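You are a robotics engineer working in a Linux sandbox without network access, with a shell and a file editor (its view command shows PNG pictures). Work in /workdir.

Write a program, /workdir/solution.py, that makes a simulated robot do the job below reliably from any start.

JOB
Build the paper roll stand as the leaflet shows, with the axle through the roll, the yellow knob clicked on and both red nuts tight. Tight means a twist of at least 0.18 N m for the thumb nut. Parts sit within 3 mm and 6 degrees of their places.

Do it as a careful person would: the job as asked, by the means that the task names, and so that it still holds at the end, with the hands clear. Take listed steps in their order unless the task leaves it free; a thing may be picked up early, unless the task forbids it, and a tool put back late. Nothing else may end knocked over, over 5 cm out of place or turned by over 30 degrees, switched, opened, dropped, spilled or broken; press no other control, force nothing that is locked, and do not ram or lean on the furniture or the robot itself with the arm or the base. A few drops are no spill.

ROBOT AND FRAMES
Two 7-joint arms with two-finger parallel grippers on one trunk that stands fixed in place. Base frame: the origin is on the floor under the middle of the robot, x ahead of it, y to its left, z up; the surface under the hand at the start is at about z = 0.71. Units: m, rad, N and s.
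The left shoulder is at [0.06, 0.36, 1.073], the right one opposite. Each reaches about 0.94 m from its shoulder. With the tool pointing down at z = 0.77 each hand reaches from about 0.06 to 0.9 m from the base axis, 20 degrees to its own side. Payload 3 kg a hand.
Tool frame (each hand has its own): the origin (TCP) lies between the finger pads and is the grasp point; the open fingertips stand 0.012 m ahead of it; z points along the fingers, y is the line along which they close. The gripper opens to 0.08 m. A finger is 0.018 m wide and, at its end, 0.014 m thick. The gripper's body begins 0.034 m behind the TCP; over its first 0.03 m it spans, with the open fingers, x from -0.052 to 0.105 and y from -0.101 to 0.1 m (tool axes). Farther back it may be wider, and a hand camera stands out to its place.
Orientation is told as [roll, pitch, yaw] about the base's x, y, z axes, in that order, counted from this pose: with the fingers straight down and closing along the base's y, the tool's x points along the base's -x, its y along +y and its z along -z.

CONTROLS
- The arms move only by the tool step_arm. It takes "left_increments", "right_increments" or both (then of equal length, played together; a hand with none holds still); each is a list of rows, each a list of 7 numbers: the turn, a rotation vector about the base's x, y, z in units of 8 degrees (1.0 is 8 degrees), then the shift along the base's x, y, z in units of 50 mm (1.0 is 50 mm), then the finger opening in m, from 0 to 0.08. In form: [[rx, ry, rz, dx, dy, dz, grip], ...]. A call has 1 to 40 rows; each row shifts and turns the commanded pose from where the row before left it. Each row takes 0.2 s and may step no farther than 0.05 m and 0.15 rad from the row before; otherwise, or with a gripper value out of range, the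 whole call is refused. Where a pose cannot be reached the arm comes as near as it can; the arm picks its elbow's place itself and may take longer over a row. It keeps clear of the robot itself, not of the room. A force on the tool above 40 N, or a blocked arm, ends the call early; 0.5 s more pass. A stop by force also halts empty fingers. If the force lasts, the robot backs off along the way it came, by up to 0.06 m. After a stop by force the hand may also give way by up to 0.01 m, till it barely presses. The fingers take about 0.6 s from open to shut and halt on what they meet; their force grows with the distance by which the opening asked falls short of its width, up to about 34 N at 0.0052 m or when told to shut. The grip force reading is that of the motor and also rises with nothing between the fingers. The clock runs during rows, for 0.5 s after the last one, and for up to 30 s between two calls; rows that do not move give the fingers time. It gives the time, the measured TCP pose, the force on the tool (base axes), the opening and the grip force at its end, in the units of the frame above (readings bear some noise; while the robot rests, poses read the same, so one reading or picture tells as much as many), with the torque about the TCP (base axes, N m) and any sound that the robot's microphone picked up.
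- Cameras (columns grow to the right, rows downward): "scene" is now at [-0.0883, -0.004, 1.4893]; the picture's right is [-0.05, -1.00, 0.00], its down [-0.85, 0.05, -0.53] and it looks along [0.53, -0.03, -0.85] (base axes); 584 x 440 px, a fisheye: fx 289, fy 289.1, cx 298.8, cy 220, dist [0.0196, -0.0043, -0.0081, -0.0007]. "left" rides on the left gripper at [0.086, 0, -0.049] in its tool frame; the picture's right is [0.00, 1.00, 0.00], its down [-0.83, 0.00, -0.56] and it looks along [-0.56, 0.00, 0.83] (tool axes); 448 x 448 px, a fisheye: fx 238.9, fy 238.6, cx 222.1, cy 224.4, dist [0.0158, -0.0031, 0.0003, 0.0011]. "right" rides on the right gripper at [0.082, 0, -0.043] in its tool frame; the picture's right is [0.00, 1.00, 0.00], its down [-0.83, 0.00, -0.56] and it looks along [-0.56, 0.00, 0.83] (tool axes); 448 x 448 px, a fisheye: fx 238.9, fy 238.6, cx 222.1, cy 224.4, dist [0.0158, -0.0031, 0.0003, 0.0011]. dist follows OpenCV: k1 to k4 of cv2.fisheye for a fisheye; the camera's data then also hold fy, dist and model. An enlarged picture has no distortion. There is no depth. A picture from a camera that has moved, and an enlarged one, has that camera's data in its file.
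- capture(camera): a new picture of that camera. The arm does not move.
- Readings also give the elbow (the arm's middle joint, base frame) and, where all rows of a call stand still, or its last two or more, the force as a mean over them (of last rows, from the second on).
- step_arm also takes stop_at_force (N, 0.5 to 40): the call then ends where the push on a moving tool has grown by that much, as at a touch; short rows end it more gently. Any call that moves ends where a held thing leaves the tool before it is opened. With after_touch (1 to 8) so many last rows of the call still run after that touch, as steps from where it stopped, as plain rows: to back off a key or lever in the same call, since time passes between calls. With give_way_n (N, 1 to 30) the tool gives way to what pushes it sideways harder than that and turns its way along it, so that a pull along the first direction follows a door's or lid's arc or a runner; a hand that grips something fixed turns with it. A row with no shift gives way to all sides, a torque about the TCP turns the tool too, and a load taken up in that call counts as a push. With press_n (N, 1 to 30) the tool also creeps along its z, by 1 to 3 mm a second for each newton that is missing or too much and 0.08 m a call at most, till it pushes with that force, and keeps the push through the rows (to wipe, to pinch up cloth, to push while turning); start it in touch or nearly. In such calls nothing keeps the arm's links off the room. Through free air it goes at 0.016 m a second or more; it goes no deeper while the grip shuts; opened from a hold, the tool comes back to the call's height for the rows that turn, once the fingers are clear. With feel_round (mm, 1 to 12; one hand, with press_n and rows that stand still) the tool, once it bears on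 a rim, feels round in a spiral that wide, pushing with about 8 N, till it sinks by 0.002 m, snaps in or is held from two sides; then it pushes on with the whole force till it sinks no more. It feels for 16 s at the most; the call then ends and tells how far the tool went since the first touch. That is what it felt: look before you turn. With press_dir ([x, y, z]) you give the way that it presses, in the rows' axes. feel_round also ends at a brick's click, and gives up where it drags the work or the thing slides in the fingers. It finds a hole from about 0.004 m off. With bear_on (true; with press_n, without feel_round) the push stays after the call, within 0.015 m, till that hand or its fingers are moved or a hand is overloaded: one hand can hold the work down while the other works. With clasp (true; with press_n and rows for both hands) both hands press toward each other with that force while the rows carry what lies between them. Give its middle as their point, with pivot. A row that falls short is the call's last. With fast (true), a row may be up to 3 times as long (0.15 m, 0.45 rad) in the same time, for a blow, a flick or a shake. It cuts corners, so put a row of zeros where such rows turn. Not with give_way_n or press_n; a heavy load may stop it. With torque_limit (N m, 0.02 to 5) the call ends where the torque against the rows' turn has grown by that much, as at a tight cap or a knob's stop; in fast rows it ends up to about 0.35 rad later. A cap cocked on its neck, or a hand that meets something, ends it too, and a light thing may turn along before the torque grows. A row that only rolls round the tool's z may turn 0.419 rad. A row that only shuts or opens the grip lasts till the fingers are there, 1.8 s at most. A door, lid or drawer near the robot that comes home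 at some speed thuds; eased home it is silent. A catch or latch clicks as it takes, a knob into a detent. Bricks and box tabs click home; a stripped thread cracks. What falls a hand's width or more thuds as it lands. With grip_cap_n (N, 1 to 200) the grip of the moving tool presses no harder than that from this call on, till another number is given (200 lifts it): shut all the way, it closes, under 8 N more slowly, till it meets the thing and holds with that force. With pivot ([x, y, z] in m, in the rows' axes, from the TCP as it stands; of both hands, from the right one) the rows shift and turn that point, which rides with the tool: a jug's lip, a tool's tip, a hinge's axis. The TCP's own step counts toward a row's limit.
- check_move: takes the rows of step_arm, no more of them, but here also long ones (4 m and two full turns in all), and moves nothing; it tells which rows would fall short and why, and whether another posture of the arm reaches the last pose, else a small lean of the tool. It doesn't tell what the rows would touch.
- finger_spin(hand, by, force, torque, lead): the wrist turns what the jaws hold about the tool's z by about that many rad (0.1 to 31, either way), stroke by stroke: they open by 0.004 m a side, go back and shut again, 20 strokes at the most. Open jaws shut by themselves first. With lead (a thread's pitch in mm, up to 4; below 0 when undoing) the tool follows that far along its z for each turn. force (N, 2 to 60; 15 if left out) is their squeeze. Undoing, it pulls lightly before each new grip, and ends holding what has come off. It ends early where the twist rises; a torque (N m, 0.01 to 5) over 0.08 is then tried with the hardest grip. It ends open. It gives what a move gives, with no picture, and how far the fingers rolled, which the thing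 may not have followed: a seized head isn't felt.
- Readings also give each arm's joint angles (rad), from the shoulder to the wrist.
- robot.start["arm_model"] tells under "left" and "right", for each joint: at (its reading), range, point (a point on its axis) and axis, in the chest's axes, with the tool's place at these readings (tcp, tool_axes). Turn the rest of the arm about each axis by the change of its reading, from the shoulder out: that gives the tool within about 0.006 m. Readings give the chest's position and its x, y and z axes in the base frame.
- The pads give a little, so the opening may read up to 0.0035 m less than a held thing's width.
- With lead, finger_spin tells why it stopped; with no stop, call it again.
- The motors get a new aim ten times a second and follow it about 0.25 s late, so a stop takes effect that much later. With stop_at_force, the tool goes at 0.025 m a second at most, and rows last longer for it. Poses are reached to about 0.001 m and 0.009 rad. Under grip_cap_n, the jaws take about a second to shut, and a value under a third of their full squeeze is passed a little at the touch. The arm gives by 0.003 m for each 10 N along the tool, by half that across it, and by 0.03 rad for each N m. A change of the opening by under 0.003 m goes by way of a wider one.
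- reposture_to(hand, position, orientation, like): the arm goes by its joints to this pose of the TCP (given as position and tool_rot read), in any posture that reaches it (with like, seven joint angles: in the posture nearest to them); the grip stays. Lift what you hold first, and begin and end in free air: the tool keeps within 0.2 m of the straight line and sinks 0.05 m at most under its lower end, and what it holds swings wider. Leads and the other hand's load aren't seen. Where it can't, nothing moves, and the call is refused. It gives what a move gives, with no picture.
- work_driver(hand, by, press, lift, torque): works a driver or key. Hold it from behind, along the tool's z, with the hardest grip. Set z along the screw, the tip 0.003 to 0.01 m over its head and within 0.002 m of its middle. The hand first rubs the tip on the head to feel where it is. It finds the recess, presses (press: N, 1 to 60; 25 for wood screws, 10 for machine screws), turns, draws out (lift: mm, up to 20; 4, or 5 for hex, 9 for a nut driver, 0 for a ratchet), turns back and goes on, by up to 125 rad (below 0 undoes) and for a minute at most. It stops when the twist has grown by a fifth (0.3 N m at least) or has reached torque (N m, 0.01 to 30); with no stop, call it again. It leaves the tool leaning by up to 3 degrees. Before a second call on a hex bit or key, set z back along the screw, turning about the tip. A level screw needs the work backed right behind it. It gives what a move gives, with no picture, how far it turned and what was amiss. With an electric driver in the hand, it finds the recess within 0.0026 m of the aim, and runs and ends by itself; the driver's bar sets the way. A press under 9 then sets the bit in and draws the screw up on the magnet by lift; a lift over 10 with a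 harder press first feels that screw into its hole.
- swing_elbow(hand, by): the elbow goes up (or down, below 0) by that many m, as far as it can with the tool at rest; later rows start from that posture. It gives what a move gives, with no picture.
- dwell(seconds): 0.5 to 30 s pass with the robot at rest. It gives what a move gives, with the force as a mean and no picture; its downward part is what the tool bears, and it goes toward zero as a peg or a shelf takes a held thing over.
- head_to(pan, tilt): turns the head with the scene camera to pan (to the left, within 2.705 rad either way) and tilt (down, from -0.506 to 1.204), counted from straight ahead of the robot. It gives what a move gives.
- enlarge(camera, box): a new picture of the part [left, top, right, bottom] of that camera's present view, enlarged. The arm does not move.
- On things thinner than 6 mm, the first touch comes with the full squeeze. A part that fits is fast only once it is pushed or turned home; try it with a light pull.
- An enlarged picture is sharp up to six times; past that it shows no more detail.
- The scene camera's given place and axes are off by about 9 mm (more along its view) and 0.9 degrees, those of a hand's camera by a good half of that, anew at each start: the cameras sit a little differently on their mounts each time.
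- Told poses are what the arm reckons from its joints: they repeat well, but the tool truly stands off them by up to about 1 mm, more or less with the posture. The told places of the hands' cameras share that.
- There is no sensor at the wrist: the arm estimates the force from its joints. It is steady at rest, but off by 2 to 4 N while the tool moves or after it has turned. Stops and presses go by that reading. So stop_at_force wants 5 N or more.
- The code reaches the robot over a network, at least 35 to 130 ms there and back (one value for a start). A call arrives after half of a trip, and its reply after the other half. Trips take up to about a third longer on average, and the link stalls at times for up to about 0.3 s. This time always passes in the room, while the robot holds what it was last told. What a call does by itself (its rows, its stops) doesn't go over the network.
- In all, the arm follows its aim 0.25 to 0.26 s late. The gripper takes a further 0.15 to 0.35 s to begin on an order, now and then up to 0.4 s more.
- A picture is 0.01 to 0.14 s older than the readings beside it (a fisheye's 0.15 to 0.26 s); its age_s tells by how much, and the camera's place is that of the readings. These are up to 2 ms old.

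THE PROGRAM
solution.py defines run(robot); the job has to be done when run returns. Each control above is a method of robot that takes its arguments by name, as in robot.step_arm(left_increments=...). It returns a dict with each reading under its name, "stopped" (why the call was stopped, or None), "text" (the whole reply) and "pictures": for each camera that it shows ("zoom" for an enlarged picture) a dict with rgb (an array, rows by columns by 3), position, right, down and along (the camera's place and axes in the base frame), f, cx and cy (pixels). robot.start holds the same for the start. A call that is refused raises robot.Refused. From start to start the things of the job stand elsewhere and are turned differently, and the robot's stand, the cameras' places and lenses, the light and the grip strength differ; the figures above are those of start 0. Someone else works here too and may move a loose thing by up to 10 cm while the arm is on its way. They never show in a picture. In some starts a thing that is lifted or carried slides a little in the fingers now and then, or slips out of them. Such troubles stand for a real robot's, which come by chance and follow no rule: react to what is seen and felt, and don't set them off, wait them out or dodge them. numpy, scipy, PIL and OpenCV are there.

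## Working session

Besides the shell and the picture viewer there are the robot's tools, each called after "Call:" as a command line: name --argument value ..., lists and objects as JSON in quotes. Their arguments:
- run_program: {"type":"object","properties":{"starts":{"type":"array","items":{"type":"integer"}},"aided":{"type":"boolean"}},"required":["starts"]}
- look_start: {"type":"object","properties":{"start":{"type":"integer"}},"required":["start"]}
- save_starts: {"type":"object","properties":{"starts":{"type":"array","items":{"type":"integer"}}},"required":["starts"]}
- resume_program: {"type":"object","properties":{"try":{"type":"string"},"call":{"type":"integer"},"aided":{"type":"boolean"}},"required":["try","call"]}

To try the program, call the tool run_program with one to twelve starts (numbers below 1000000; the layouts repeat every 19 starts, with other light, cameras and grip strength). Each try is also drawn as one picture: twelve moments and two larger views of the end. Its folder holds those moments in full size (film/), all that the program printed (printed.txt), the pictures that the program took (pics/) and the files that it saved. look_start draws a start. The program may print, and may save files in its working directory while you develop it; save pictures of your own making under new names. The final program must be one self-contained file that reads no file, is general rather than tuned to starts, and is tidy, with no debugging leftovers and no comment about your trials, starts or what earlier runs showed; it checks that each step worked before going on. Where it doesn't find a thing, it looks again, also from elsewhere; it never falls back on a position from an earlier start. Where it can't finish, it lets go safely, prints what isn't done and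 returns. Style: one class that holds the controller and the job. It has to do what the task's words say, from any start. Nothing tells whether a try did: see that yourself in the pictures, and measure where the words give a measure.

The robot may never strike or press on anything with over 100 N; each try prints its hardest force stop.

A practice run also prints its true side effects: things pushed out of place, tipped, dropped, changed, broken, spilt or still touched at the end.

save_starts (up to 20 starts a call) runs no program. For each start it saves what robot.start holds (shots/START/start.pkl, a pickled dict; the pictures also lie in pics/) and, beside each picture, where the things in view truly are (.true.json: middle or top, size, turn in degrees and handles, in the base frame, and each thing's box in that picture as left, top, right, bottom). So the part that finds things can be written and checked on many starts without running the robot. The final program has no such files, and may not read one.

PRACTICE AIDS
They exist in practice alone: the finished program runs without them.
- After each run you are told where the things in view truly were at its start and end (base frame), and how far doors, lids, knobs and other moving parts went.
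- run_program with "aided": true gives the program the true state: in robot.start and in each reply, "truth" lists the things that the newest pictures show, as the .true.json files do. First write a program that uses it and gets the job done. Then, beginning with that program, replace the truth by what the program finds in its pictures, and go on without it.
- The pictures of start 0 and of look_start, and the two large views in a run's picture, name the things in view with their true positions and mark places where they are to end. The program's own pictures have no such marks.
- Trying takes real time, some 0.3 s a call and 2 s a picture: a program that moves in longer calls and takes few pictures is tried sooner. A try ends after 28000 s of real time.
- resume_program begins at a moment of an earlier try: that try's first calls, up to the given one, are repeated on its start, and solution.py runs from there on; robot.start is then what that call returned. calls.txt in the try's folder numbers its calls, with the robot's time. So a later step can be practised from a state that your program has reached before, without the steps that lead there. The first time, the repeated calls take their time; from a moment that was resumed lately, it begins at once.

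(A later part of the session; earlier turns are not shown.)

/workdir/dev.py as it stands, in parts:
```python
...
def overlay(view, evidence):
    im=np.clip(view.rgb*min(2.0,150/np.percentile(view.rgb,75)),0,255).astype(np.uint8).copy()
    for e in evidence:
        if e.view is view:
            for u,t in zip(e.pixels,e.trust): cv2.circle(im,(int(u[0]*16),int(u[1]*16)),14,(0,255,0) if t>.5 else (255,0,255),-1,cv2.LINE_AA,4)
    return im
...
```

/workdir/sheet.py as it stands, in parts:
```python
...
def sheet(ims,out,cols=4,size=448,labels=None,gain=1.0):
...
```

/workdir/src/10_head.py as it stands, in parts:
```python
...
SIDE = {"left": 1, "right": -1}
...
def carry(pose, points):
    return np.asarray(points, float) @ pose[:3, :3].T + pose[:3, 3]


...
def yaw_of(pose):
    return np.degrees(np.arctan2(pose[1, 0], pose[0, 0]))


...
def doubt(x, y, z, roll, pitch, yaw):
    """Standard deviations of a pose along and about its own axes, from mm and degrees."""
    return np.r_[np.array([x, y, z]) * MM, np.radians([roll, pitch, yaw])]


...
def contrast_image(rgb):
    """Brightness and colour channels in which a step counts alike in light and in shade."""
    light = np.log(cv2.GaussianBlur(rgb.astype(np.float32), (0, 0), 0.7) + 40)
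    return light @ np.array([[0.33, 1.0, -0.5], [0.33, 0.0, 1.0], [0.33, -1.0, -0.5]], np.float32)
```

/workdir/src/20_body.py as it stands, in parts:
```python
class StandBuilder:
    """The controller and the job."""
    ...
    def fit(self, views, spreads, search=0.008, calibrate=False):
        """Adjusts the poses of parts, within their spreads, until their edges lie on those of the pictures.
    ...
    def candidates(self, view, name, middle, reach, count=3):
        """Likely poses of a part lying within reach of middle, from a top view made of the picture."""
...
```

```bash
cd /workdir && cat src/20_body.py && cat dev.py && cat t_survey.py && cat sheet.py && cat kin.py; nproc; free -g
```

```text
class StandBuilder:
    """The controller and the job."""

    def __init__(self, robot):
        self.robot = robot
        self.reading = robot.start
        self.lens = {hand: robot.start["pictures"][hand] for hand in HANDS}
        self.aim = {hand: self.tool(hand) for hand in HANDS}
        self.mount = {hand: inv(self.tool(hand)) @ self.told_camera(self.lens[hand]) for hand in HANDS}
        self.correction = {hand: np.eye(4) for hand in HANDS}
        self.grip = {hand: OPEN for hand in HANDS}
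        self.held = {hand: None for hand in HANDS}
        self.in_hand = {}
        self.where = {}
        self.stops = 0

    # ------------------------------------------------------------ moving

    def tool(self, hand):
        angles = np.degrees(self.reading[hand + "_tool_rot"])
        return at(*self.reading[hand + "_position"]) @ turn("xyz", angles) @ down()

    def opening(self, hand):
        return self.reading[hand + "_opening"]

    def note(self, reply):
        self.reading = reply
        self.stops += 1
        for hand, name in self.held.items():
            if name:
                self.where[name] = self.tool(hand) @ self.in_hand[hand]
        return reply

    @staticmethod
    def heading(hand, pose):
        """Splits a tool pose into a turn about the vertical, unwound as the wrist allows, and a lean."""
        _, _, z, w = Rotation.from_matrix((pose @ down())[:3, :3]).as_quat()
        bearing = np.degrees(np.arctan2(pose[1, 3] - 0.36 * SIDE[hand], pose[0, 3] - 0.06))
        middle = bearing - 45 * SIDE[hand]
        yaw = middle + wrap(np.degrees(2 * np.arctan2(z, w)) - middle)
        return yaw, rotvec(pose @ down() @ turn("z", -yaw)), abs(yaw - middle)

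    def legs(self, hand, start, goal, step, count=None):
        """Poses on a straight way from start to goal, at most step apart."""
        (yaw0, lean0, _), (yaw1, lean1, _) = self.heading(hand, start), self.heading(hand, goal)
        if abs(wrap(yaw1 - yaw0)) < 25:
            yaw1 = yaw0 + wrap(yaw1 - yaw0)
        angle = np.radians(abs(yaw1 - yaw0)) + np.linalg.norm(lean1 - lean0)
        count = count or int(max(apart(start, goal)[0], angle * 0.3) / step) + 1
        return [nudge(np.r_[start[:3, 3] + t * (goal[:3, 3] - start[:3, 3]), lean0 + t * (lean1 - lean0)])
                @ down(yaw0 + t * (yaw1 - yaw0)) for t in np.arange(1, count + 1) / count]

    def route(self, hand, goals, step):
        poses = [self.aim[hand]]
        for goal in goals:
            poses += self.legs(hand, poses[-1], goal, step)
        return poses[1:]

    def rows(self, hand, poses):
        rows, before = [], self.aim[hand]
        for pose in poses:
            rows.append([*(np.degrees(rotvec(pose @ inv(before))) / 8).tolist(),
                         *((pose[:3, 3] - before[:3, 3]) / 0.05).tolist(), float(self.grip[hand])])
            before = pose
        return rows

    def play(self, routes, **options):
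        """Runs the hands along their poses together; tells whether nothing stopped them."""
        length = max(map(len, routes.values()))
        for first in range(0, length, 40):
            part = {hand: (poses + poses[-1:] * length)[first:min(first + 40, length)]
                    for hand, poses in routes.items()}
            rows = {hand + "_increments": self.rows(hand, poses) for hand, poses in part.items()}
            stopped = self.note(self.robot.step_arm(**rows, **options))["stopped"]
            for hand, poses in part.items():
                self.aim[hand] = self.tool(hand) if stopped else poses[-1]
            if stopped:
                return False
        return True

    def move(self, hand, *goals, speed=0.2, settle=2):
        """A move through free air; it has to arrive."""
        poses = self.route(hand, goals, speed * 0.2)
        arrived = self.play({hand: poses + poses[-1:] * settle})
        off, angle = apart(self.tool(hand), goals[-1])
        if arrived and (off > 0.0015 or angle > 1.5):
            self.aim[hand] = self.tool(hand)
            if off < 0.02 and angle < 6:
                self.play({hand: self.route(hand, goals[-1:], 0.02) + [goals[-1]] * 2})
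                off, angle = apart(self.tool(hand), goals[-1])
        if not arrived or off > 0.004 or angle > 2.5:
            self.aim[hand] = self.tool(hand)
            raise RuntimeError(f"the {hand} hand did not arrive ({self.reading['stopped'] or 'it fell short'})")

    def reaches(self, hand, *goals):
        """Whether the hand can follow a way through these poses."""
        step = 0.04
        while len(poses := self.route(hand, goals, step)) > 40:
            step *= 1.3
        return "fall short" not in self.robot.check_move(**{hand + "_increments": self.rows(hand, poses)})["text"]

    def set_grip(self, hand, opening):
        self.grip[hand] = opening
        self.play({hand: [self.aim[hand]] * 3})

    def way_over(self, hand, goal, height=TABLE + 0.22):
        """Up, across and down to the goal."""
        start = self.aim[hand]
        return [raised(start, max(height, start[2, 3])), raised(goal, max(height, goal[2, 3])), goal]

    def park(self, hand):
        home = at(0.42, 0.36 * SIDE[hand], TABLE + 0.35) @ down(0, 15)
        if apart(self.aim[hand], home)[0] > 0.005:
            self.move(hand, *self.way_over(hand, home))

    # ------------------------------------------------------------ seeing

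    @staticmethod
    def told_camera(picture):
        pose = at(*picture["position"])
        pose[:3, :3] = Rotation.from_matrix(np.c_[picture["right"], picture["down"], picture["along"]]).as_matrix()
        return pose

    def camera(self, view):
        return view.told @ self.correction[view.hand]

    def facing(self, hand, point, reach, yaw, tilt):
        """The tool pose whose camera looks at point from reach away, tilt off the vertical."""
        pose = down(yaw, 34 - tilt)
        camera = pose @ self.mount[hand] @ self.correction[hand]
        return at(*(point - reach * camera[:3, 2] - camera[:3, 3])) @ pose

    def look(self, hand, points=None, margin=0.012):
        """A picture by a hand's camera, enlarged around the points if they are close enough together."""
        picture = None
        if points is not None:
            lens, camera = self.lens[hand], self.tool(hand) @ self.mount[hand] @ self.correction[hand]
            pixels = np.clip(project(lens, camera, points), 0, 447)
            pad = margin * lens["f"] / np.linalg.norm(points - camera[:3, 3], axis=1).min()
            half = max(np.ptp(pixels, axis=0).max() / 2 + pad, 38)
            if half < 150:
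                middle = np.clip((pixels.min(0) + pixels.max(0)) / 2, half, 447 - half)
                frame = [int(v) for v in (*(middle - half), *(middle + half))]
                picture = self.robot.enlarge(camera=hand, box=frame)["pictures"]["zoom"]
        if picture is None:
            picture = self.robot.capture(camera=hand)["pictures"][hand]
        rgb = np.asarray(picture["rgb"])
        return SimpleNamespace(
            hand=hand, stop=(hand, self.stops), lens=picture, told=self.told_camera(picture), rgb=rgb,
            contrast=contrast_image(rgb), hands=[(hand_solids(self.opening(h)), self.tool(h), h) for h in HANDS])

    def corners(self, name):
        points = outline(shape_of(name).solids, np.ones(3))[0]
        return carry(self.where[name], points[::3])

    def in_view(self, view, camera, points, name, poses):
        """Which points lie in the picture and are hidden neither by a hand nor by another part."""
        pixels = project(view.lens, camera, points)
        clear = ((pixels > 4) & (pixels < 443)).all(1)
        if "dist" in view.lens:
            clear &= np.linalg.norm(pixels - [view.lens["cx"], view.lens["cy"]], axis=1) < 245
        eye = camera[:3, 3]
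        screens = [(solids[:2] + solids[3:] if hand == view.hand else solids, pose, 0.0012)
                   for solids, pose, hand in view.hands]
        screens += [(shape_of(other).solids, pose, 0.0004) for other, pose in poses.items()
                    if other != name and "tray" not in other]
        reach = np.linalg.norm(points - eye, axis=1)
        for solids, pose, margin in screens:
            grown = [SimpleNamespace(**{**vars(s), "half": s.half + (-margin if s.hole else margin)}) for s in solids]
            if not any(s.hole for s in solids):
                solids = grown
            clear &= cast(solids, carry(inv(pose), eye), carry(inv(pose), points)) > reach - margin
        return clear

    def edge_evidence(self, view, camera, name, poses, search):
        """For each edge point of a part: the picture's edges across it, and how it shifts with the poses."""
        form, pose = shape_of(name), poses[name]
        local, along, across, silhouette = visible_edges(form.solids, carry(inv(pose), camera[:3, 3]))
        keep = self.in_view(view, camera, carry(pose, local), name, poses)
        if keep.sum() < 4:
            return None
        local, along, across, silhouette = local[keep], along[keep], across[keep], silhouette[keep]
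        points = carry(pose, local)
        pixels = project(view.lens, camera, points)
        slope = np.stack([project(view.lens, camera, points + 1e-5 * axis) - pixels for axis in np.eye(3)], 2) / 1e-5
        tangent = np.einsum("nij,nj->ni", slope, along @ pose[:3, :3].T)
        tangent /= np.linalg.norm(tangent, axis=1, keepdims=True)
        normal = tangent[:, ::-1] * [1, -1]
        pull = np.einsum("ni,nij->nj", normal, slope)
        outward = np.sign(np.einsum("nj,nj->n", pull, across @ pose[:3, :3].T))[:, None]
        normal, pull = normal * outward, pull * outward
        scale = np.linalg.norm(pull, axis=1)

        reach = int(np.clip(search * np.median(scale), 5, 70)) + 3
        offsets = np.arange(-reach, reach + 0.25, 0.5)
        lines = pixels[:, None] + offsets[:, None] * normal[:, None]
        profile = sum(sample(view.contrast, lines + k * tangent[:, None]) for k in (-1.5, 0, 1.5)) / 3
        step = np.linalg.norm(gaussian_filter1d(profile, 1.4, axis=1, order=1), axis=2) * 2
        before, after = np.roll(step, 1, 1), np.roll(step, -1, 1)
        peak = (step > before) & (step >= after) & (np.abs(offsets) < reach - 2)
        peak &= ((lines > 1) & (lines < 446)).all(2)
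        places = offsets + 0.25 * (after - before) / np.maximum(2 * step - before - after, 1e-9)
        strength = peak * step ** 2 / (step ** 2 + 0.025 ** 2)
        strength *= step / np.maximum(maximum_filter(step, (1, 9)), 1e-9)
        like = likeness(sample(view.rgb, lines), form.colour)
        inner, outer = np.roll(like, 4, 1), np.roll(like, -4, 1)
        beyond = 1 - 0.6 * outer * (form.colour not in ("white", "black"))
        strength *= np.where(silhouette[:, None], (0.15 + 0.85 * inner) * beyond, 0.6 * np.maximum(inner, outer))

        by_part, by_camera = pull @ pose[:3, :3], pull @ camera[:3, :3]
        return SimpleNamespace(
            view=view, name=name, pixels=pixels, scale=scale, silhouette=silhouette, offsets=offsets,
            places=np.where(peak, places, 0), strength=strength,
            part=np.c_[by_part, np.cross(local, by_part)],
            camera=-np.c_[by_camera, np.cross(carry(inv(camera), points), by_camera)])

    @staticmethod
    def best_guess(evidence, spread, blur):
        """The most promising of many poses drawn around the expected one."""
        draws = np.random.default_rng(0).normal(size=(2500, 6)) * np.linspace(0, 1.3, 2500)[:, None] ** 0.5
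        score = -0.004 * (draws ** 2).sum(1) * sum(len(e.scale) for e in evidence) * 0.3
        for e in evidence:
            width = max(blur * np.median(e.scale), 1.0) * 2
            table = gaussian_filter1d(e.strength, width, axis=1, mode="constant") * width * 2.5
            index = np.rint(((draws * spread) @ e.part.T - e.offsets[0]) * 2).astype(int)
            score += np.minimum(table, 1)[np.arange(len(table)), np.clip(index, 0, len(e.offsets) - 1)].sum(1)
        return draws[score.argmax()] * spread

    def fit(self, views, spreads, search=0.008, calibrate=False):
        """Adjusts the poses of parts, within their spreads, until their edges lie on those of the pictures.

        Each stop of a camera may be off a little; with calibrate the cameras' mounts are adjusted too.
        Returns for each part the share of its edge points that the pictures bear out."""
        poses = dict(self.where)
        spreads = dict(spreads)
        names = list(spreads)
        for view in views:
            spreads[view.stop] = doubt(0.4, 0.4, 0.4, 0.08, 0.08, 0.08)
            if calibrate:
                spreads[view.hand] = doubt(5, 5, 15, 0.8, 0.8, 0.8)
        slot = {key: slice(6 * i, 6 * i + 6) for i, key in enumerate(spreads)}
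        prior = np.concatenate(list(spreads.values()))
        total = np.zeros(len(prior))
        for stage, blurs in enumerate((np.geomspace(search / 2.5, search / 6, 6),
                                       np.geomspace(search / 5, 0.0005, 7), np.geomspace(0.0006, 0.0002, 5))):
            evidence = []
            for view in views:
                camera = self.camera(view) @ nudge(total[slot[view.stop]] + (calibrate and total[slot[view.hand]]))
                found = (self.edge_evidence(view, camera, name, poses, search / (1, 2, 5)[stage]) for name in names)
                evidence += [e for e in found if e]
            if not evidence:
                return dict.fromkeys(names, 0.0)
            change = np.zeros(len(prior))
            if stage == 0 and not calibrate:
                blurs = blurs[3:]
                for name in names:
                    change[slot[name]] = self.best_guess([e for e in evidence if e.name == name],
                                                         spreads[name], search / 6)
            for blur in blurs:
                matrix, vector = np.diag(prior ** -2.0), -total * prior ** -2.0
                for e in evidence:
                    slopes = np.zeros((len(e.scale), len(prior)))
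                    slopes[:, slot[e.name]], slopes[:, slot[e.view.stop]] = e.part, e.camera
                    if calibrate:
                        slopes[:, slot[e.view.hand]] = e.camera
                    width = np.maximum(blur * e.scale, 0.9)
                    votes = e.strength * np.exp(-0.5 * ((e.places - (slopes @ change)[:, None]) / width[:, None]) ** 2)
                    e.trust = votes.sum(1) / (votes.sum(1) + 0.08)
                    target = (votes * e.places).sum(1) / (votes.sum(1) + 1e-12)
                    weight = e.trust / (0.6 * width) ** 2 * min(1.0, 80 / len(e.scale))
                    matrix += slopes.T @ (slopes * weight[:, None])
                    vector += slopes.T @ (weight * target)
                change = np.linalg.solve(matrix, vector)
            total += change
            poses.update({name: self.where[name] @ nudge(total[slot[name]]) for name in names})
        self.where.update(poses)
        for hand in {view.hand for view in views if calibrate}:
            self.correction[hand] = self.correction[hand] @ nudge(total[slot[hand]])
        self.evidence = evidence
        trust = {name: np.concatenate([e.trust for e in evidence if e.name == name] + [np.zeros(4)]) for name in names}
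        return {name: float(values.mean()) for name, values in trust.items()}

    def candidates(self, view, name, middle, reach, count=3):
        """Likely poses of a part lying within reach of middle, from a top view made of the picture."""
        form, cell = shape_of(name), 0.003
        points, _, across, silhouette = visible_edges(form.solids, np.array([0.0003, 0.0002, 3.0]))
        top = np.median(points[:, 2])
        extent = np.linalg.norm(points[:, :2], axis=1).max() + 0.012
        ticks = np.arange(-(reach + extent), reach + extent, cell)
        x, y = np.meshgrid(middle[0] + ticks, middle[1] + ticks)
        ground = np.stack([x, y, np.full_like(x, TABLE + form.rest + top)], 2)
        camera = self.camera(view)
        pixels = project(view.lens, camera, ground.reshape(-1, 3)).reshape(*x.shape, 2)
        seen = ((pixels > 2) & (pixels < 445)).all(2).astype(np.float32)
        soft = max(0.35 * cell * view.lens["f"] / (camera[2, 3] - TABLE), 0.3)
        contrast = sample(cv2.GaussianBlur(view.contrast, (0, 0), soft), pixels)
        gx, gy = (cv2.Sobel(contrast, cv2.CV_32F, *order, scale=0.125) for order in ((1, 0), (0, 1)))
        power = (gx ** 2 + gy ** 2).sum(2) + 0.03 ** 2
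        layers = [cv2.GaussianBlur(layer * seen, (0, 0), 0.8) for layer in (
            (gx ** 2 - gy ** 2).sum(2) / power, 2 * (gx * gy).sum(2) / power,
            likeness(sample(view.rgb, pixels), form.colour))]

        half = int(extent / cell)
        best, best_yaw = np.full(x.shape, -9.0, np.float32), np.zeros(x.shape)
        for yaw in np.arange(0, form.period or 1, 3 if extent > 0.11 else 5):
            spot, normal = carry(turn("z", yaw), points)[:, :2], carry(turn("z", yaw), across)[:, :2]
            kernels = np.zeros((3, 2 * half + 1, 2 * half + 1), np.float32)
            rim = silhouette / silhouette.sum()
            marks = [(0, 0, (normal[:, 0] ** 2 - normal[:, 1] ** 2) / len(spot)),
                     (1, 0, 2 * normal[:, 0] * normal[:, 1] / len(spot)), (2, -0.004, rim), (2, 0.006, -0.6 * rim)]
            for layer, shift, weights in marks:
                column, row = (np.rint((spot + shift * normal) / cell).astype(int) + half).T
                np.add.at(kernels[layer], (row, column), weights)
            score = sum(cv2.filter2D(layer, -1, kernel, borderType=cv2.BORDER_CONSTANT)
                        for layer, kernel in zip(layers, kernels))
            best_yaw[score > best] = yaw
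            best = np.maximum(best, score)
        best[np.hypot(x - middle[0], y - middle[1]) > reach] = -9
        peaks = np.argwhere((best == maximum_filter(best, 7)) & (best > 0.35))
        peaks = sorted(map(tuple, peaks), key=lambda p: -best[p])[:count]
        return [at(x[p], y[p], TABLE + form.rest) @ turn("z", best_yaw[p]) for p in peaks]

# ---- development hooks
import pickle, time, traceback
np.set_printoptions(precision=2, suppress=True, linewidth=170)
def show(T): return f'{np.round(T[:3,3]*1000,1)} {np.round(Rotation.from_matrix(T[:3,:3]).as_euler("xyz",degrees=True),2)}'
def overlay(view, evidence):
    im=np.clip(view.rgb*min(2.0,150/np.percentile(view.rgb,75)),0,255).astype(np.uint8).copy()
    for e in evidence:
        if e.view is view:
            for u,t in zip(e.pixels,e.trust): cv2.circle(im,(int(u[0]*16),int(u[1]*16)),14,(0,255,0) if t>.5 else (255,0,255),-1,cv2.LINE_AA,4)
    return im
class Dev(StandBuilder):
    views=[]; n=0; quiet=False
    def look(self,*a,**k):
        v=super().look(*a,**k); v.index=len(self.views); self.views.append(v); return v
    def fit(self,views,spreads,*a,**k):
        before=dict(self.where); corr=dict(self.correction); self.evidence=[]
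        r=super().fit(views,spreads,*a,**k)
        if not self.quiet:
            Dev.n+=1
            print(f'fit {Dev.n} t={self.reading["time_s"]} views {[v.index for v in views]}',' | '.join(f'{n} {r[n]:.2f} d {show(inv(before[n])@self.where[n])}' for n in r))
            cv2.imwrite(f'fit{Dev.n:03d}.jpg',np.hstack([overlay(v,self.evidence) for v in views])[:,:,::-1])
            self.fits.append(dict(views=[v.index for v in views],spreads=spreads,a=a,k=k,where=before,corr=corr))
        return r
    fits=[]
    def dump(self):
        for v in self.views: v.contrast=None
        pickle.dump(dict(views=self.views,fits=self.fits,where=self.where,corr=self.correction,mount=self.mount,start=self.robot.start),open('log.pkl','wb'))
def run(robot):
    s=Dev(robot)
    for h in HANDS: s.park(h); s.look(h)
    b=[t for t in robot.start['truth'] if 'board' in t['name']][0]
    s.where['board']=at(*b['centre'][:2],.73)@turn('z',b['yaw'])
    c=s.where['board'][:3,3]
    for h in HANDS:
        for reach,yaw,tilt in ((.34,0,10),(.27,-85*SIDE[h],38),(.27,35*SIDE[h],34)):
            try: s.move(h,*s.way_over(h,s.facing(h,c,reach,yaw,tilt)),settle=3)
            except RuntimeError as e: print(e,h,yaw)
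            s.look(h,s.corners('board'),.025)
        s.park(h)
    s.dump()
import pickle,sys,numpy as np
from PIL import Image, ImageDraw
def sheet(ims,out,cols=4,size=448,labels=None,gain=1.0):
    rows=(len(ims)+cols-1)//cols
    S=Image.new('RGB',(cols*size,rows*size))
    for i,a in enumerate(ims):
        if not isinstance(a,Image.Image): a=Image.fromarray(np.clip(a*gain,0,255).astype(np.uint8))
        a=a.resize((size,size*a.size[1]//a.size[0]))
        ImageDraw.Draw(a).text((3,3),str(labels[i] if labels else i),fill=(255,255,0))
        S.paste(a,((i%cols)*size,(i//cols)*size))
    S.save(out)
import numpy as np,pickle,json
exec(open('lib0.py').read())
st=pickle.load(open('shots/0/start.pkl','rb')); AM=st['arm_model']; CH=np.array([0,0,1.073])
def rod(a,t):
    K=np.array([[0,-a[2],a[1]],[a[2],0,-a[0]],[-a[1],a[0],0]]); return np.eye(3)+np.sin(t)*K+(1-np.cos(t))*K@K
def fk(h,q):
    m=AM[h]; R=np.eye(3); t=CH.copy(); ax=[];pt=[]
    for a,p,d in zip(np.array(m['axis']),np.array(m['point']),q-np.array(m['at'])):
        a=a/np.linalg.norm(a); ax.append(R@a); pt.append(R@p+t); Q=rod(a,d); t=t+R@(p-Q@p); R=R@Q
    return R@m['tcp']+t,R@np.array(m['tool_axes']).T,np.array(ax),np.array(pt)
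def ik(h,p,R,q,it=60):
    lo,hi=np.array(AM[h]['range']).T; lo=lo+.05; hi=hi-.05; q=np.array(q,float); mid=(lo+hi)/2; mid[1]=0; mid[3]=2
    for i in range(it):
        P,Q,ax,pt=fk(h,q); e=np.r_[p-P,.3*cv2.Rodrigues(R@Q.T)[0].ravel()]
        J=np.vstack([np.cross(ax,P-pt).T,.3*ax.T]); Ji=J.T@np.linalg.inv(J@J.T+1e-4*np.eye(6))
        u=(q-mid)/(hi-lo)*2
        dq=Ji@e+(np.eye(7)-Ji@J)@(-.1*u**3-.05*q*[0,0,1,0,0,0,0])*(i<it-15); q=np.clip(q+dq*min(1,.4/abs(dq).max()),lo,hi)
    return q,np.linalg.norm(e),pt
def best(h,p,R):
    out=[]
    for q7 in (-2.5,-.8,1):
        for q5 in (-1,0,1):
            q,e,pt=ik(h,np.array(p),R,[0,0,0,2,q5,1,q7])
            if e<1e-3:
                lo,hi=np.array(AM[h]['range']).T; out.append((np.min(np.minimum(q-lo,hi-q)),q,pt))
    return max(out,key=lambda o:o[0]) if out else None
def lean(az,phi):
    "tool points down and toward azimuth az, leaning phi, camera on that side (top)"
    return Rz((az+180)*D)@Ry(phi*D)@R0
np.set_printoptions(precision=2,suppress=True,linewidth=150)
2
               total        used        free      shared  buff/cache   available
Mem:               3           0           3           0           0           3
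Swap:              0           0           0
```

```bash
cd /workdir && ls runs/006_start0 runs/006_start0/pics shots/0 shots/0/pics && cat runs/006_start0/printed.txt && python3 -c "
import pickle,json
l=pickle.load(open('runs/006_start0/log.pkl','rb'))
for t in l['start']['truth']: print(t)
print(l['start'].keys())
"; cat shots/0/pics/000_scene.true.json | head -c 1500
```

```text
runs/006_start0:
calls.txt
film
film.png
log.pkl
pics
printed.txt
solution.py

runs/006_start0/pics:
000_left.json
000_left.png
000_right.json
000_right.png
000_scene.json
000_scene.png
002_left.json
002_left.png
005_right.json
005_right.png
007_zoom.json
007_zoom.png
010_left.json
010_left.png
013_left.json
013_left.png
017_zoom.json
017_zoom.png
019_right.json
019_right.png
023_right.json
023_right.png

shots/0:
pics
start.pkl

shots/0/pics:
000_left.json
000_left.png
000_left.true.json
000_right.json
000_right.png
000_right.true.json
000_scene.json
000_scene.png
000_scene.true.json
{'name': 'roll stand board', 'centre': [0.476, -0.011, 0.731], 'size': [0.3, 0.15, 0.042], 'yaw': -7.0, 'tilt': 0, 'foot_top_z': [0.71, 0.752]}
{'name': 'forked side piece', 'centre': [0.452, -0.285, 0.72], 'size': [0.012, 0.054, 0.109], 'yaw': -62.0, 'tilt': 90, 'foot_top_z': [0.714, 0.726]}
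{'name': 'forked side piece', 'centre': [0.441, -0.374, 0.72], 'size': [0.012, 0.054, 0.109], 'yaw': -62.0, 'tilt': 90, 'foot_top_z': [0.714, 0.726]}
{'name': 'wooden axle', 'centre': [0.359, 0.353, 0.729], 'size': [0.028, 0.028, 0.281], 'yaw': 179.0, 'tilt': 90, 'foot_top_z': [0.713, 0.745]}
{'name': 'drawing paper roll', 'centre': [0.427, 0.353, 0.742], 'size': [0.056, 0.056, 0.21], 'yaw': 179.0, 'tilt': 90, 'foot_top_z': [0.712, 0.772]}
{'name': 'pen ledge', 'centre': [0.556, 0.392, 0.729], 'size': [0.27, 0.058, 0.016], 'yaw': 95.0, 'tilt': 0, 'foot_top_z': [0.721, 0.737]}
{'name': 'paper clamp bar', 'centre': [0.309, 0.355, 0.726], 'size': [0.28, 0.022, 0.01], 'yaw': -91.0, 'tilt': 0, 'foot_top_z': [0.721, 0.731]}
{'name': 'thumb nut', 'centre': [0.34, -0.158, 0.718], 'size': [0.028, 0.028, 0.016], 'yaw': 0.0, 'tilt': 0, 'foot_top_z': [0.71, 0.726]}
{'name': 'thumb nut', 'centre': [0.489, -0.214, 0.718], 'size': [0.028, 0.028, 0.016], 'yaw': -143.0, 'tilt': 0, 'foot_top_z': [0.71, 0.726]}
{'name': 'axle knob', 'centre': [0.421, -0.204, 0.72], 'size': [0.028, 0.028, 0.021], 'yaw': 9.0, 'tilt': 0, 'foot_top_z': [0.71, 0.731]}
{'name': 'pine green marker cap', 'centre': [0.737, -0.291, 0.826], 'size': [0.012, 0.013, 0.03], 'yaw': -74.0, 'tilt': 21, 'foot_top_z': [0.81, 0.843]}
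{'name': 'small black parts tray', 'centre': [0.408, -0.324, 0.715], 'size': [0.21, 0.22, 0.011], 'yaw': -99.0, 'tilt': 0, 'foot_top_z': [0.71, 0.721]}
{'name': 'emerald green marker cap', 'centre': [0.683, -0.147, 0.716], 'size': [0.012, 0.013, 0.03], 'yaw': -77.0, 'tilt': 90, 'foot_top_z': [0.71, 0.722]}
{'name': 'salmon marker cap', 'centre': [0.749, -0.28, 0.829], 'size': [0.012, 0.013, 0.03], 'yaw': -101.0, 'tilt': 16, 'foot_top_z': [0.813, 0.845]}
{'name': 'rose pink marker cap', 'centre': [0.697, -0.139, 0.716], 'size': [0.012, 0.013, 0.03], 'yaw': -79.0, 'tilt': 90, 'foot_top_z': [0.71, 0.722]}
{'name': 'yellow marker cap', 'centre': [0.762, -0.272, 0.825], 'size': [0.012, 0.013, 0.03], 'yaw': -96.0, 'tilt': 23, 'foot_top_z': [0.809, 0.841]}
dict_keys(['stopped', 'text', 'time_s', 'left_position', 'left_tool_rot', 'left_contact_force', 'left_wrist_torque', 'left_opening', 'left_grasp_force', 'left_joint angles', 'left_elbow', 'right_position', 'right_tool_rot', 'right_contact_force', 'right_wrist_torque', 'right_opening', 'right_grasp_force', 'right_joint angles', 'right_elbow', 'chest position', 'chest axes', 'head pan, tilt', 'truth', 'pictures', 'arm_model'])
{"time_s": 0.0, "things": [{"name": "roll stand board", "centre": [0.476, -0.011, 0.731], "size": [0.3, 0.15, 0.042], "yaw": -7.0, "tilt": 0, "foot_top_z": [0.71, 0.752], "box": [267, 164, 319, 243]}, {"name": "forked side piece", "centre": [0.452, -0.285, 0.72], "size": [0.012, 0.054, 0.109], "yaw": -62.0, "tilt": 90, "foot_top_z": [0.714, 0.726], "box": [369, 188, 388, 217]}, {"name": "forked side piece", "centre": [0.441, -0.374, 0.72], "size": [0.012, 0.054, 0.109], "yaw": -62.0, "tilt": 90, "foot_top_z": [0.714, 0.726], "box": [394, 190, 413, 220]}, {"name": "wooden axle", "centre": [0.359, 0.353, 0.729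], "size": [0.028, 0.028, 0.281], "yaw": 179.0, "tilt": 90, "foot_top_z": [0.713, 0.745], "box": [142, 231, 224, 241]}, {"name": "drawing paper roll", "centre": [0.427, 0.353, 0.742], "size": [0.056, 0.056, 0.21], "yaw": 179.0, "tilt": 90, "foot_top_z": [0.712, 0.772], "box": [152, 204, 217, 224]}, {"name": "pen ledge", "centre": [0.556, 0.392, 0.729], "size": [0.27, 0.058, 0.016], "yaw": 95.0, "tilt": 0, "foot_top_z": [0.721, 0.737], "box": [146, 175, 219, 199]}, {"name": "paper clamp bar", "centre": [0.309, 0.355, 0.726], "size": [0.28, 0.022, 0.01], "yaw": -91.0, "tilt": 0, "foot_top_z": [0.721, 0.731], "box": [139, 242, 223, 255]}, {"name": "thumb nut", "centre": [0.34, -0.158, 0.718], "size": [0.028, 0.028, 0.016], "yaw": 0.0, "tilt": 0, "foot_top_z": [0.71, 0.726], "box": [341, 229, 350, 239]}, {"name": "thumb nut", "centre": [0.489, -0.214, 0.718], "size": [0.028, 0
```

View /workdir/start0/pics/000_scene.png

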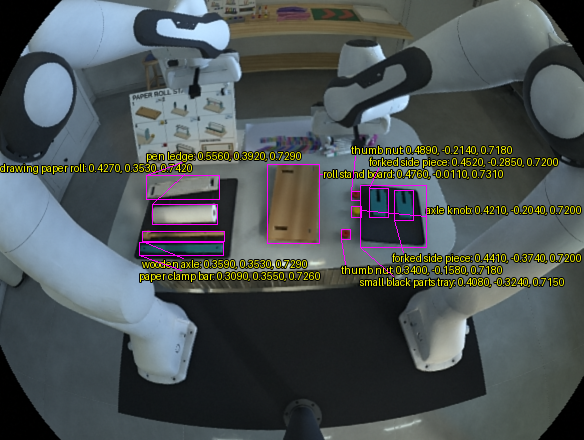

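```bash
cd /workdir && cat > off.py <<'EOF'
"offline helpers: load source + logs"
import glob,pickle,json,sys,types
exec(''.join(open(f).read() for f in sorted(glob.glob('/workdir/src/[0-9]*.py')))+'\n'+open('/workdir/dev.py').read())
from sheet import sheet
def load(path):
    l=pickle.load(open(path+'/log.pkl','rb'))
    for v in l['views']: v.contrast=contrast_image(v.rgb)
    s=StandBuilder(types.SimpleNamespace(start=l['start']))
    return s,l
def truth(n):
    T={}
    for c in ('left','right','scene'):
        cur=json.load(open(f'/workdir/shots/{n%19}/pics/000_{c}.true.json'))['things']
        for t in cur: T[(t['name'],tuple(t['centre']))]=t
    return list(T.values())
EOF
python3 -c "
exec(open('off.py').read())
ims=[];lab=[]
for n in (0,3,9,11,13,16):
    s,l=load(f'runs/006_start{n}')
    for i in (0,1): ims.append(l['views'][i].rgb); lab.append(f'{n} v{i}')
sheet(ims,'tmp/a.png',4,448,lab)
"
```

```text
(no output)
```

View /workdir/tmp/a.png

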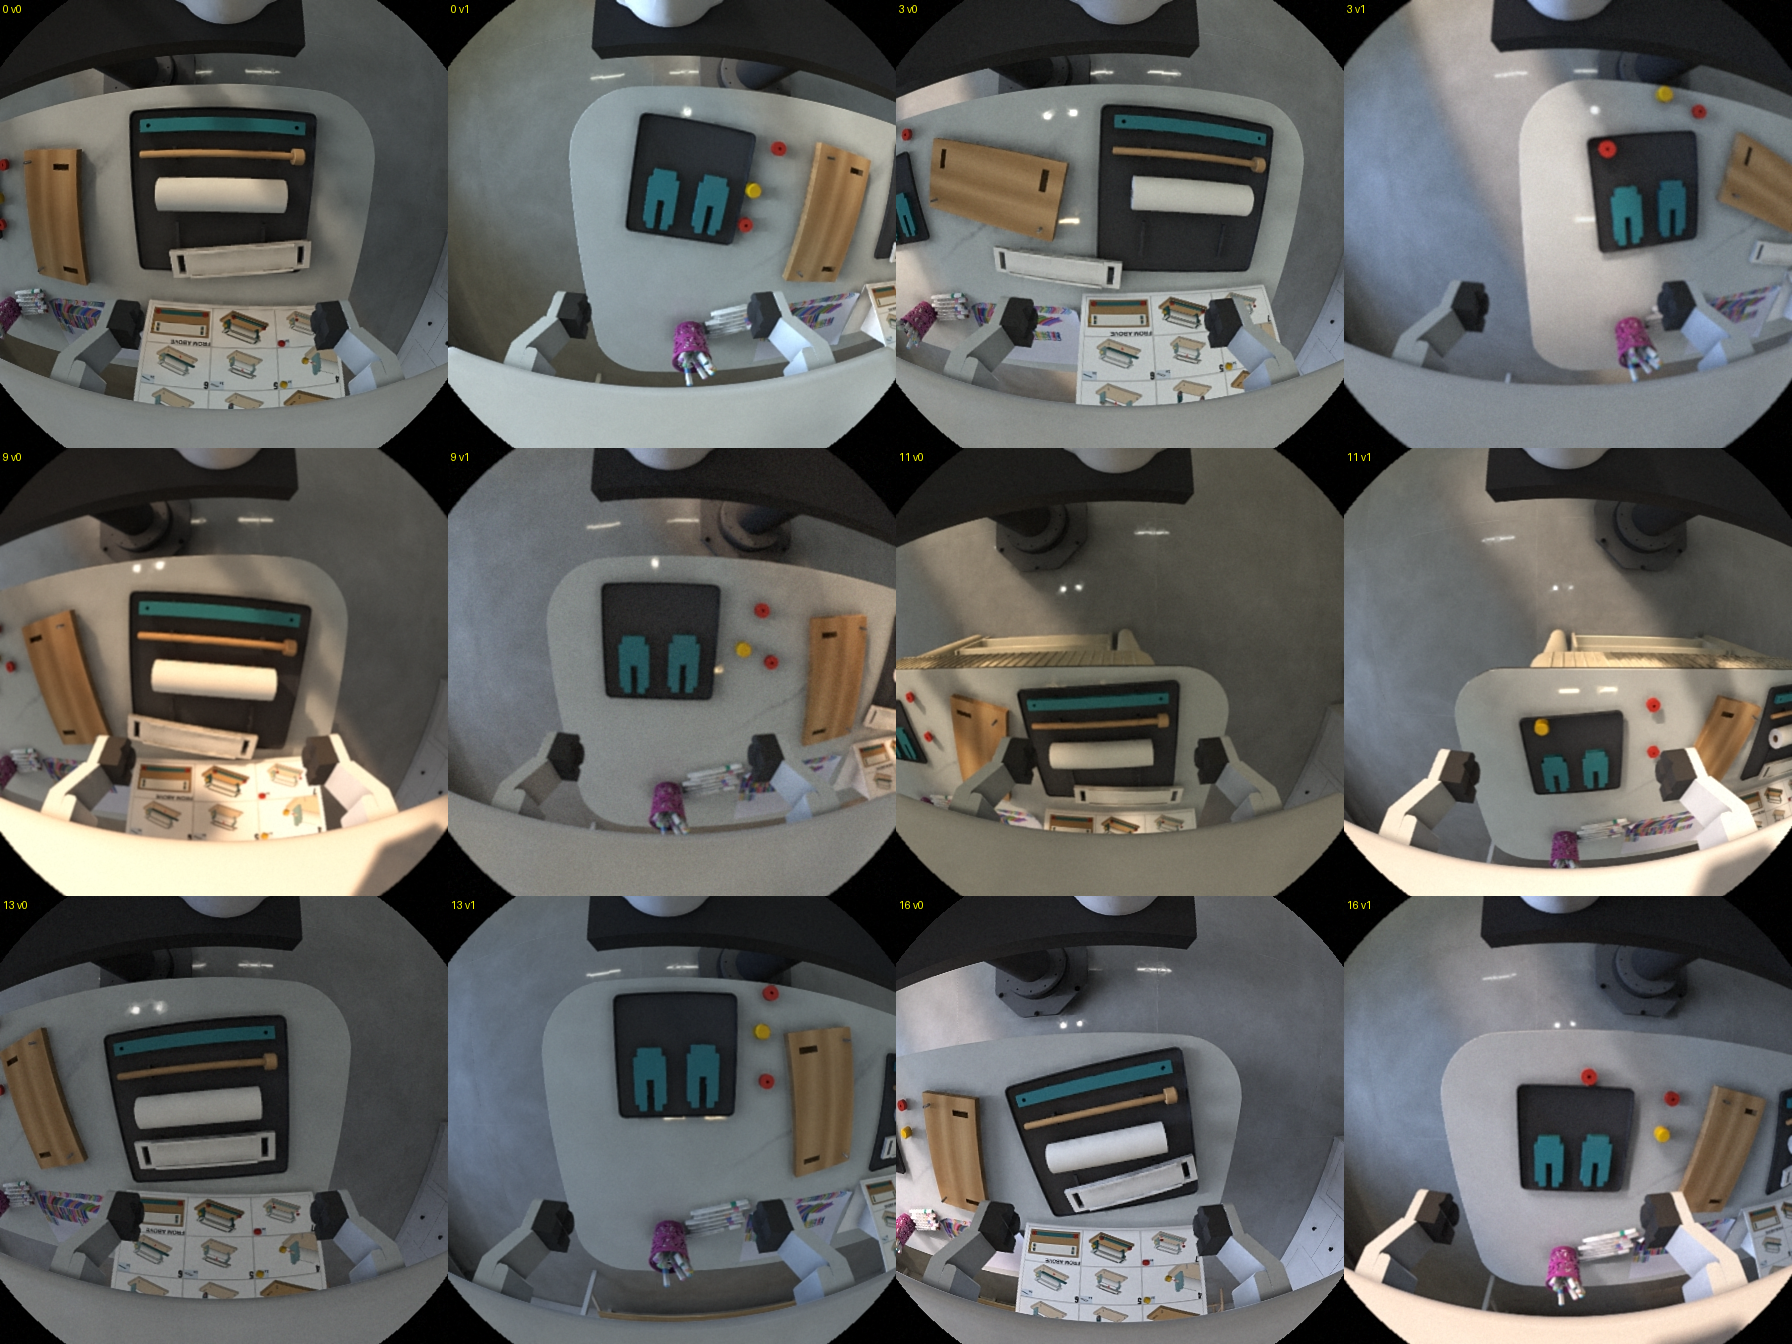

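```bash
cd /workdir && cat > o1.py <<'EOF'
exec(open('off.py').read())
TN={'board':'roll stand board','fork':'forked side piece','axle':'wooden axle','roll':'drawing paper roll','ledge':'pen ledge','bar':'paper clamp bar','nut':'thumb nut','knob':'axle knob','large tray':'large black parts tray','small tray':'small black parts tray'}
ims=[]
for n in (0,3,9,11,13,16):
    s,l=load(f'runs/006_start{n}'); T=truth(n); V=l['views']
    print('start',n)
    for vi,names in ((0,['board','large tray','bar','axle','roll','ledge']),(1,['board','small tray','fork','nut','knob'])):
        v=V[vi]; ev=[]
        for name in names:
            t0=time.time()
            C=s.candidates(v,name,(.5,.15*SIDE[v.hand]),.42,4)
            t1=time.time()
            out=[]
            for c in C:
                s.where={name:c}
                q=s.fit([v],{name:doubt(8,8,3,1,1,3)},0.012)[name]
                p=s.where[name]; ctr=carry(p,[{'fork':.0395,'axle':.1205}.get(name,0),0,0])
                tt=[t for t in T if t['name']==TN[name]]
                e=min(np.hypot(*(np.array(t['centre'][:2])-ctr[:2])) for t in tt) if tt else -1
                out.append(f'{q:.2f}/{e*1000:.0f}mm/{yaw_of(p):.0f}')
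                if c is C[0] or (name in('fork','nut') and c is C[1]): ev+=s.evidence
            print(f'  {name:11s} {t1-t0:.1f}s {time.time()-t1:.1f}s',out)
        ims.append(overlay(v,ev))
sheet(ims,'tmp/a.png',4,448)
EOF
python3 o1.py
```

```text
start 0
  board       1.7s 0.1s ['0.84/4mm/-7', '0.42/72mm/172', '0.30/118mm/84', '0.27/113mm/82']
  large tray  1.0s 0.1s ['0.60/-1000mm/89', '0.48/-1000mm/91', '0.50/-1000mm/89', '0.46/-1000mm/89']
  bar         0.8s 0.1s ['0.87/6mm/89', '0.59/24mm/89', '0.30/58mm/113', '0.31/184mm/174']
  axle        2.4s 0.1s ['0.83/7mm/-91', '0.56/11mm/89', '0.35/25mm/89', '0.51/138mm/88']
  roll        0.7s 0.0s ['0.89/5mm/89', '0.80/132mm/94', '0.76/126mm/95', '0.79/133mm/93']
  ledge       0.8s 0.1s ['0.74/5mm/94', '0.38/137mm/89', '0.39/144mm/88', '0.49/508mm/90']
  board       1.7s 0.1s ['0.69/18mm/-7', '0.62/15mm/-7', '0.31/38mm/174', '0.27/118mm/85']
  small tray  0.8s 0.1s ['0.53/10mm/171', '0.36/36mm/171', '0.32/93mm/170', '0.35/56mm/170']
  fork        1.8s 0.1s ['0.89/9mm/-9', '0.87/9mm/-9', '0.58/9mm/171', '0.68/9mm/172']
  nut         0.0s 0.0s ['0.83/9mm/-0', '0.83/11mm/-0', '0.34/60mm/-0']
  knob        0.0s 0.1s ['0.71/11mm/-0', '0.14/81mm/0', '0.21/76mm/-0', '0.22/427mm/-0']
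start 3
  board       1.9s 0.1s ['0.83/6mm/75', '0.39/44mm/75', '0.38/33mm/-105', '0.43/65mm/-105']
  large tray  1.1s 0.1s ['0.62/4mm/88', '0.49/44mm/88', '0.54/94mm/88', '0.50/38mm/89']
  bar         0.8s 0.1s ['0.87/8mm/88', '0.41/101mm/88', '0.37/118mm/87', '0.37/614mm/168']
  axle        2.4s 0.1s ['0.39/34mm/88', '0.60/18mm/88', '0.52/361mm/64', '0.53/364mm/67']
  roll        0.7s 0.1s ['0.89/6mm/88', '0.64/544mm/90', '0.43/48mm/87', '0.58/487mm/91']
  ledge       0.7s 0.1s ['0.76/7mm/84', '0.41/322mm/88', '0.51/419mm/90', '0.38/298mm/88']
  board       1.8s 0.1s ['0.79/9mm/75', '0.36/112mm/166', '0.39/42mm/76', '0.29/105mm/-14']
  small tray  0.8s 0.1s ['0.64/11mm/98', '0.41/63mm/98', '0.42/28mm/99', '0.34/94mm/98']
  fork        1.7s 0.1s ['0.85/11mm/9', '0.78/9mm/9', '0.70/10mm/-171', '0.67/8mm/-172']
  nut         0.0s 0.0s ['0.83/8mm/0', '0.75/14mm/0', '0.32/75mm/-0']
  knob        0.0s 0.0s ['0.62/7mm/0', '0.22/142mm/-0', '0.13/71mm/-0', '0.21/612mm/-0']
start 9
  board       1.7s 0.1s ['0.84/2mm/-172', '0.41/262mm/-5', '0.34/246mm/-2', '0.49/301mm/80']
  large tray  1.0s 0.1s ['0.54/2mm/85', '0.45/43mm/85', '0.39/53mm/84', '0.45/88mm/85']
  bar         0.8s 0.1s ['0.84/4mm/85', '0.45/59mm/85', '0.37/90mm/85', '0.34/15mm/78']
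  axle        2.3s 0.1s ['0.50/34mm/85', '0.76/4mm/-95', '0.43/168mm/-2', '0.60/245mm/60']
  roll        0.7s 0.0s ['0.88/5mm/85', '0.60/189mm/90', '0.59/29mm/85', '0.57/201mm/91']
  ledge       0.7s 0.1s ['0.66/3mm/79', '0.35/319mm/85', '0.41/144mm/85', '0.35/317mm/86']
  board       1.7s 0.1s ['0.78/5mm/-172', '0.47/77mm/8', '0.44/90mm/99', '0.45/71mm/-173']
  small tray  0.8s 0.1s ['0.62/-1000mm/88', '0.36/-1000mm/89', '0.54/-1000mm/90', '0.52/-1000mm/90']
  fork        1.7s 0.1s ['0.87/7mm/-2', '0.88/7mm/-2', '0.72/6mm/178', '0.71/7mm/178']
  nut         0.0s 0.0s ['0.83/3mm/-0', '0.81/1mm/-0', '0.31/69mm/-0', '0.20/203mm/-0']
  knob        0.0s 0.1s ['0.71/8mm/-0', '0.14/81mm/-0', '0.13/52mm/0', '0.12/219mm/-0']
start 11
  board       1.8s 0.1s ['0.83/5mm/167', '0.82/4mm/168', '0.47/126mm/-169', '0.41/245mm/2']
  large tray  1.1s 0.1s ['0.50/11mm/3', '0.55/3mm/94', '0.62/41mm/93', '0.51/55mm/4']
  bar         0.8s 0.1s ['0.83/4mm/94', '0.32/158mm/93', '0.20/44mm/94', '0.30/194mm/92']
  axle        2.3s 0.1s ['0.85/5mm/-85', '0.64/76mm/91', '0.45/27mm/94', '0.63/14mm/-86']
  roll        0.7s 0.0s ['0.89/2mm/94', '0.80/114mm/87', '0.77/127mm/86', '0.72/135mm/85']
  ledge       0.7s 0.1s ['0.79/2mm/88', '0.60/25mm/88', '0.36/712mm/91', '0.37/529mm/91']
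  board       1.7s 0.1s ['0.75/4mm/166', '0.37/97mm/169', '0.37/90mm/-105', '0.32/105mm/75']
  small tray  0.8s 0.1s ['0.64/3mm/95', '0.60/17mm/95', '0.36/79mm/95', '0.35/53mm/95']
  fork        1.7s 0.1s ['0.85/5mm/5', '0.83/5mm/5', '0.68/6mm/-174', '0.45/60mm/-176']
  nut         0.0s 0.0s ['0.79/13mm/-0', '0.72/9mm/0', '0.35/231mm/-0']
  knob        0.0s 0.1s ['0.63/7mm/-0', '0.15/222mm/-0', '0.40/259mm/0', '0.16/592mm/0']
start 13
  board       1.7s 0.1s ['0.85/2mm/-168', '0.45/26mm/12', '0.52/30mm/11', '0.56/67mm/11']
  large tray  1.0s 0.1s ['0.68/-1000mm/95', '0.56/-1000mm/94', '0.56/-1000mm/94', '0.56/-1000mm/94']
  bar         0.8s 0.1s ['0.86/1mm/95', '0.31/52mm/71', '0.33/186mm/-1', '0.27/168mm/95']
  axle        2.4s 0.1s ['0.82/1mm/-85', '0.37/27mm/95', '0.63/18mm/-85', '0.32/41mm/-86']
  roll        0.7s 0.1s ['0.89/2mm/95', '0.75/87mm/96', '0.76/83mm/95', '0.74/88mm/93']
  ledge       0.8s 0.1s ['0.76/1mm/95', '0.37/91mm/95', '0.55/30mm/94', '0.55/26mm/95']
  board       1.8s 0.1s ['0.80/4mm/-167', '0.46/30mm/12', '0.42/74mm/13', '0.40/29mm/12']
  small tray  0.8s 0.1s ['0.69/-1000mm/91', '0.37/-1000mm/91', '0.44/-1000mm/1', '0.36/-1000mm/91']
  fork        1.8s 0.1s ['0.89/5mm/1', '0.89/7mm/1', '0.69/6mm/-179', '0.68/7mm/-179']
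  nut         0.0s 0.0s ['0.84/2mm/-0', '0.83/4mm/0', '0.35/72mm/0']
  knob        0.0s 0.0s ['0.68/5mm/0', '0.21/91mm/-0', '0.20/77mm/-0', '0.00/499mm/0']
start 16
  board       1.8s 0.1s ['0.80/10mm/-8', '0.45/34mm/172', '0.48/59mm/170', '0.53/112mm/-99']
  large tray  1.1s 0.1s ['0.72/-1000mm/103', '0.51/-1000mm/103', '0.49/-1000mm/103', '0.47/-1000mm/103']
  bar         0.8s 0.1s ['0.86/7mm/103', '0.35/140mm/103', '0.33/50mm/81', '0.32/165mm/102']
  axle        2.4s 0.1s ['0.84/8mm/-77', '0.48/304mm/161', '0.35/41mm/102', '0.35/37mm/-78']
  roll        0.7s 0.0s ['0.89/7mm/103', '0.83/92mm/108', '0.58/97mm/109', '0.78/100mm/109']
  ledge       0.7s 0.1s ['0.74/7mm/108', '0.31/111mm/103', '0.57/20mm/109', '0.32/102mm/102']
  board       1.7s 0.1s ['0.85/8mm/-8', '0.50/61mm/172', '0.47/34mm/172', '0.42/47mm/171']
  small tray  0.8s 0.1s ['0.68/8mm/88', '0.39/42mm/88', '0.37/74mm/87', '0.37/68mm/89']
  fork        1.7s 0.1s ['0.85/10mm/-2', '0.84/13mm/-2', '0.66/10mm/178', '0.46/38mm/179']
  nut         0.0s 0.0s ['0.85/8mm/-0', '0.81/2mm/-0', '0.32/72mm/-0', '0.24/352mm/-0']
  knob        0.0s 0.0s ['0.71/1mm/-0', '0.22/190mm/-0', '0.19/74mm/-0', '0.16/245mm/0']
```

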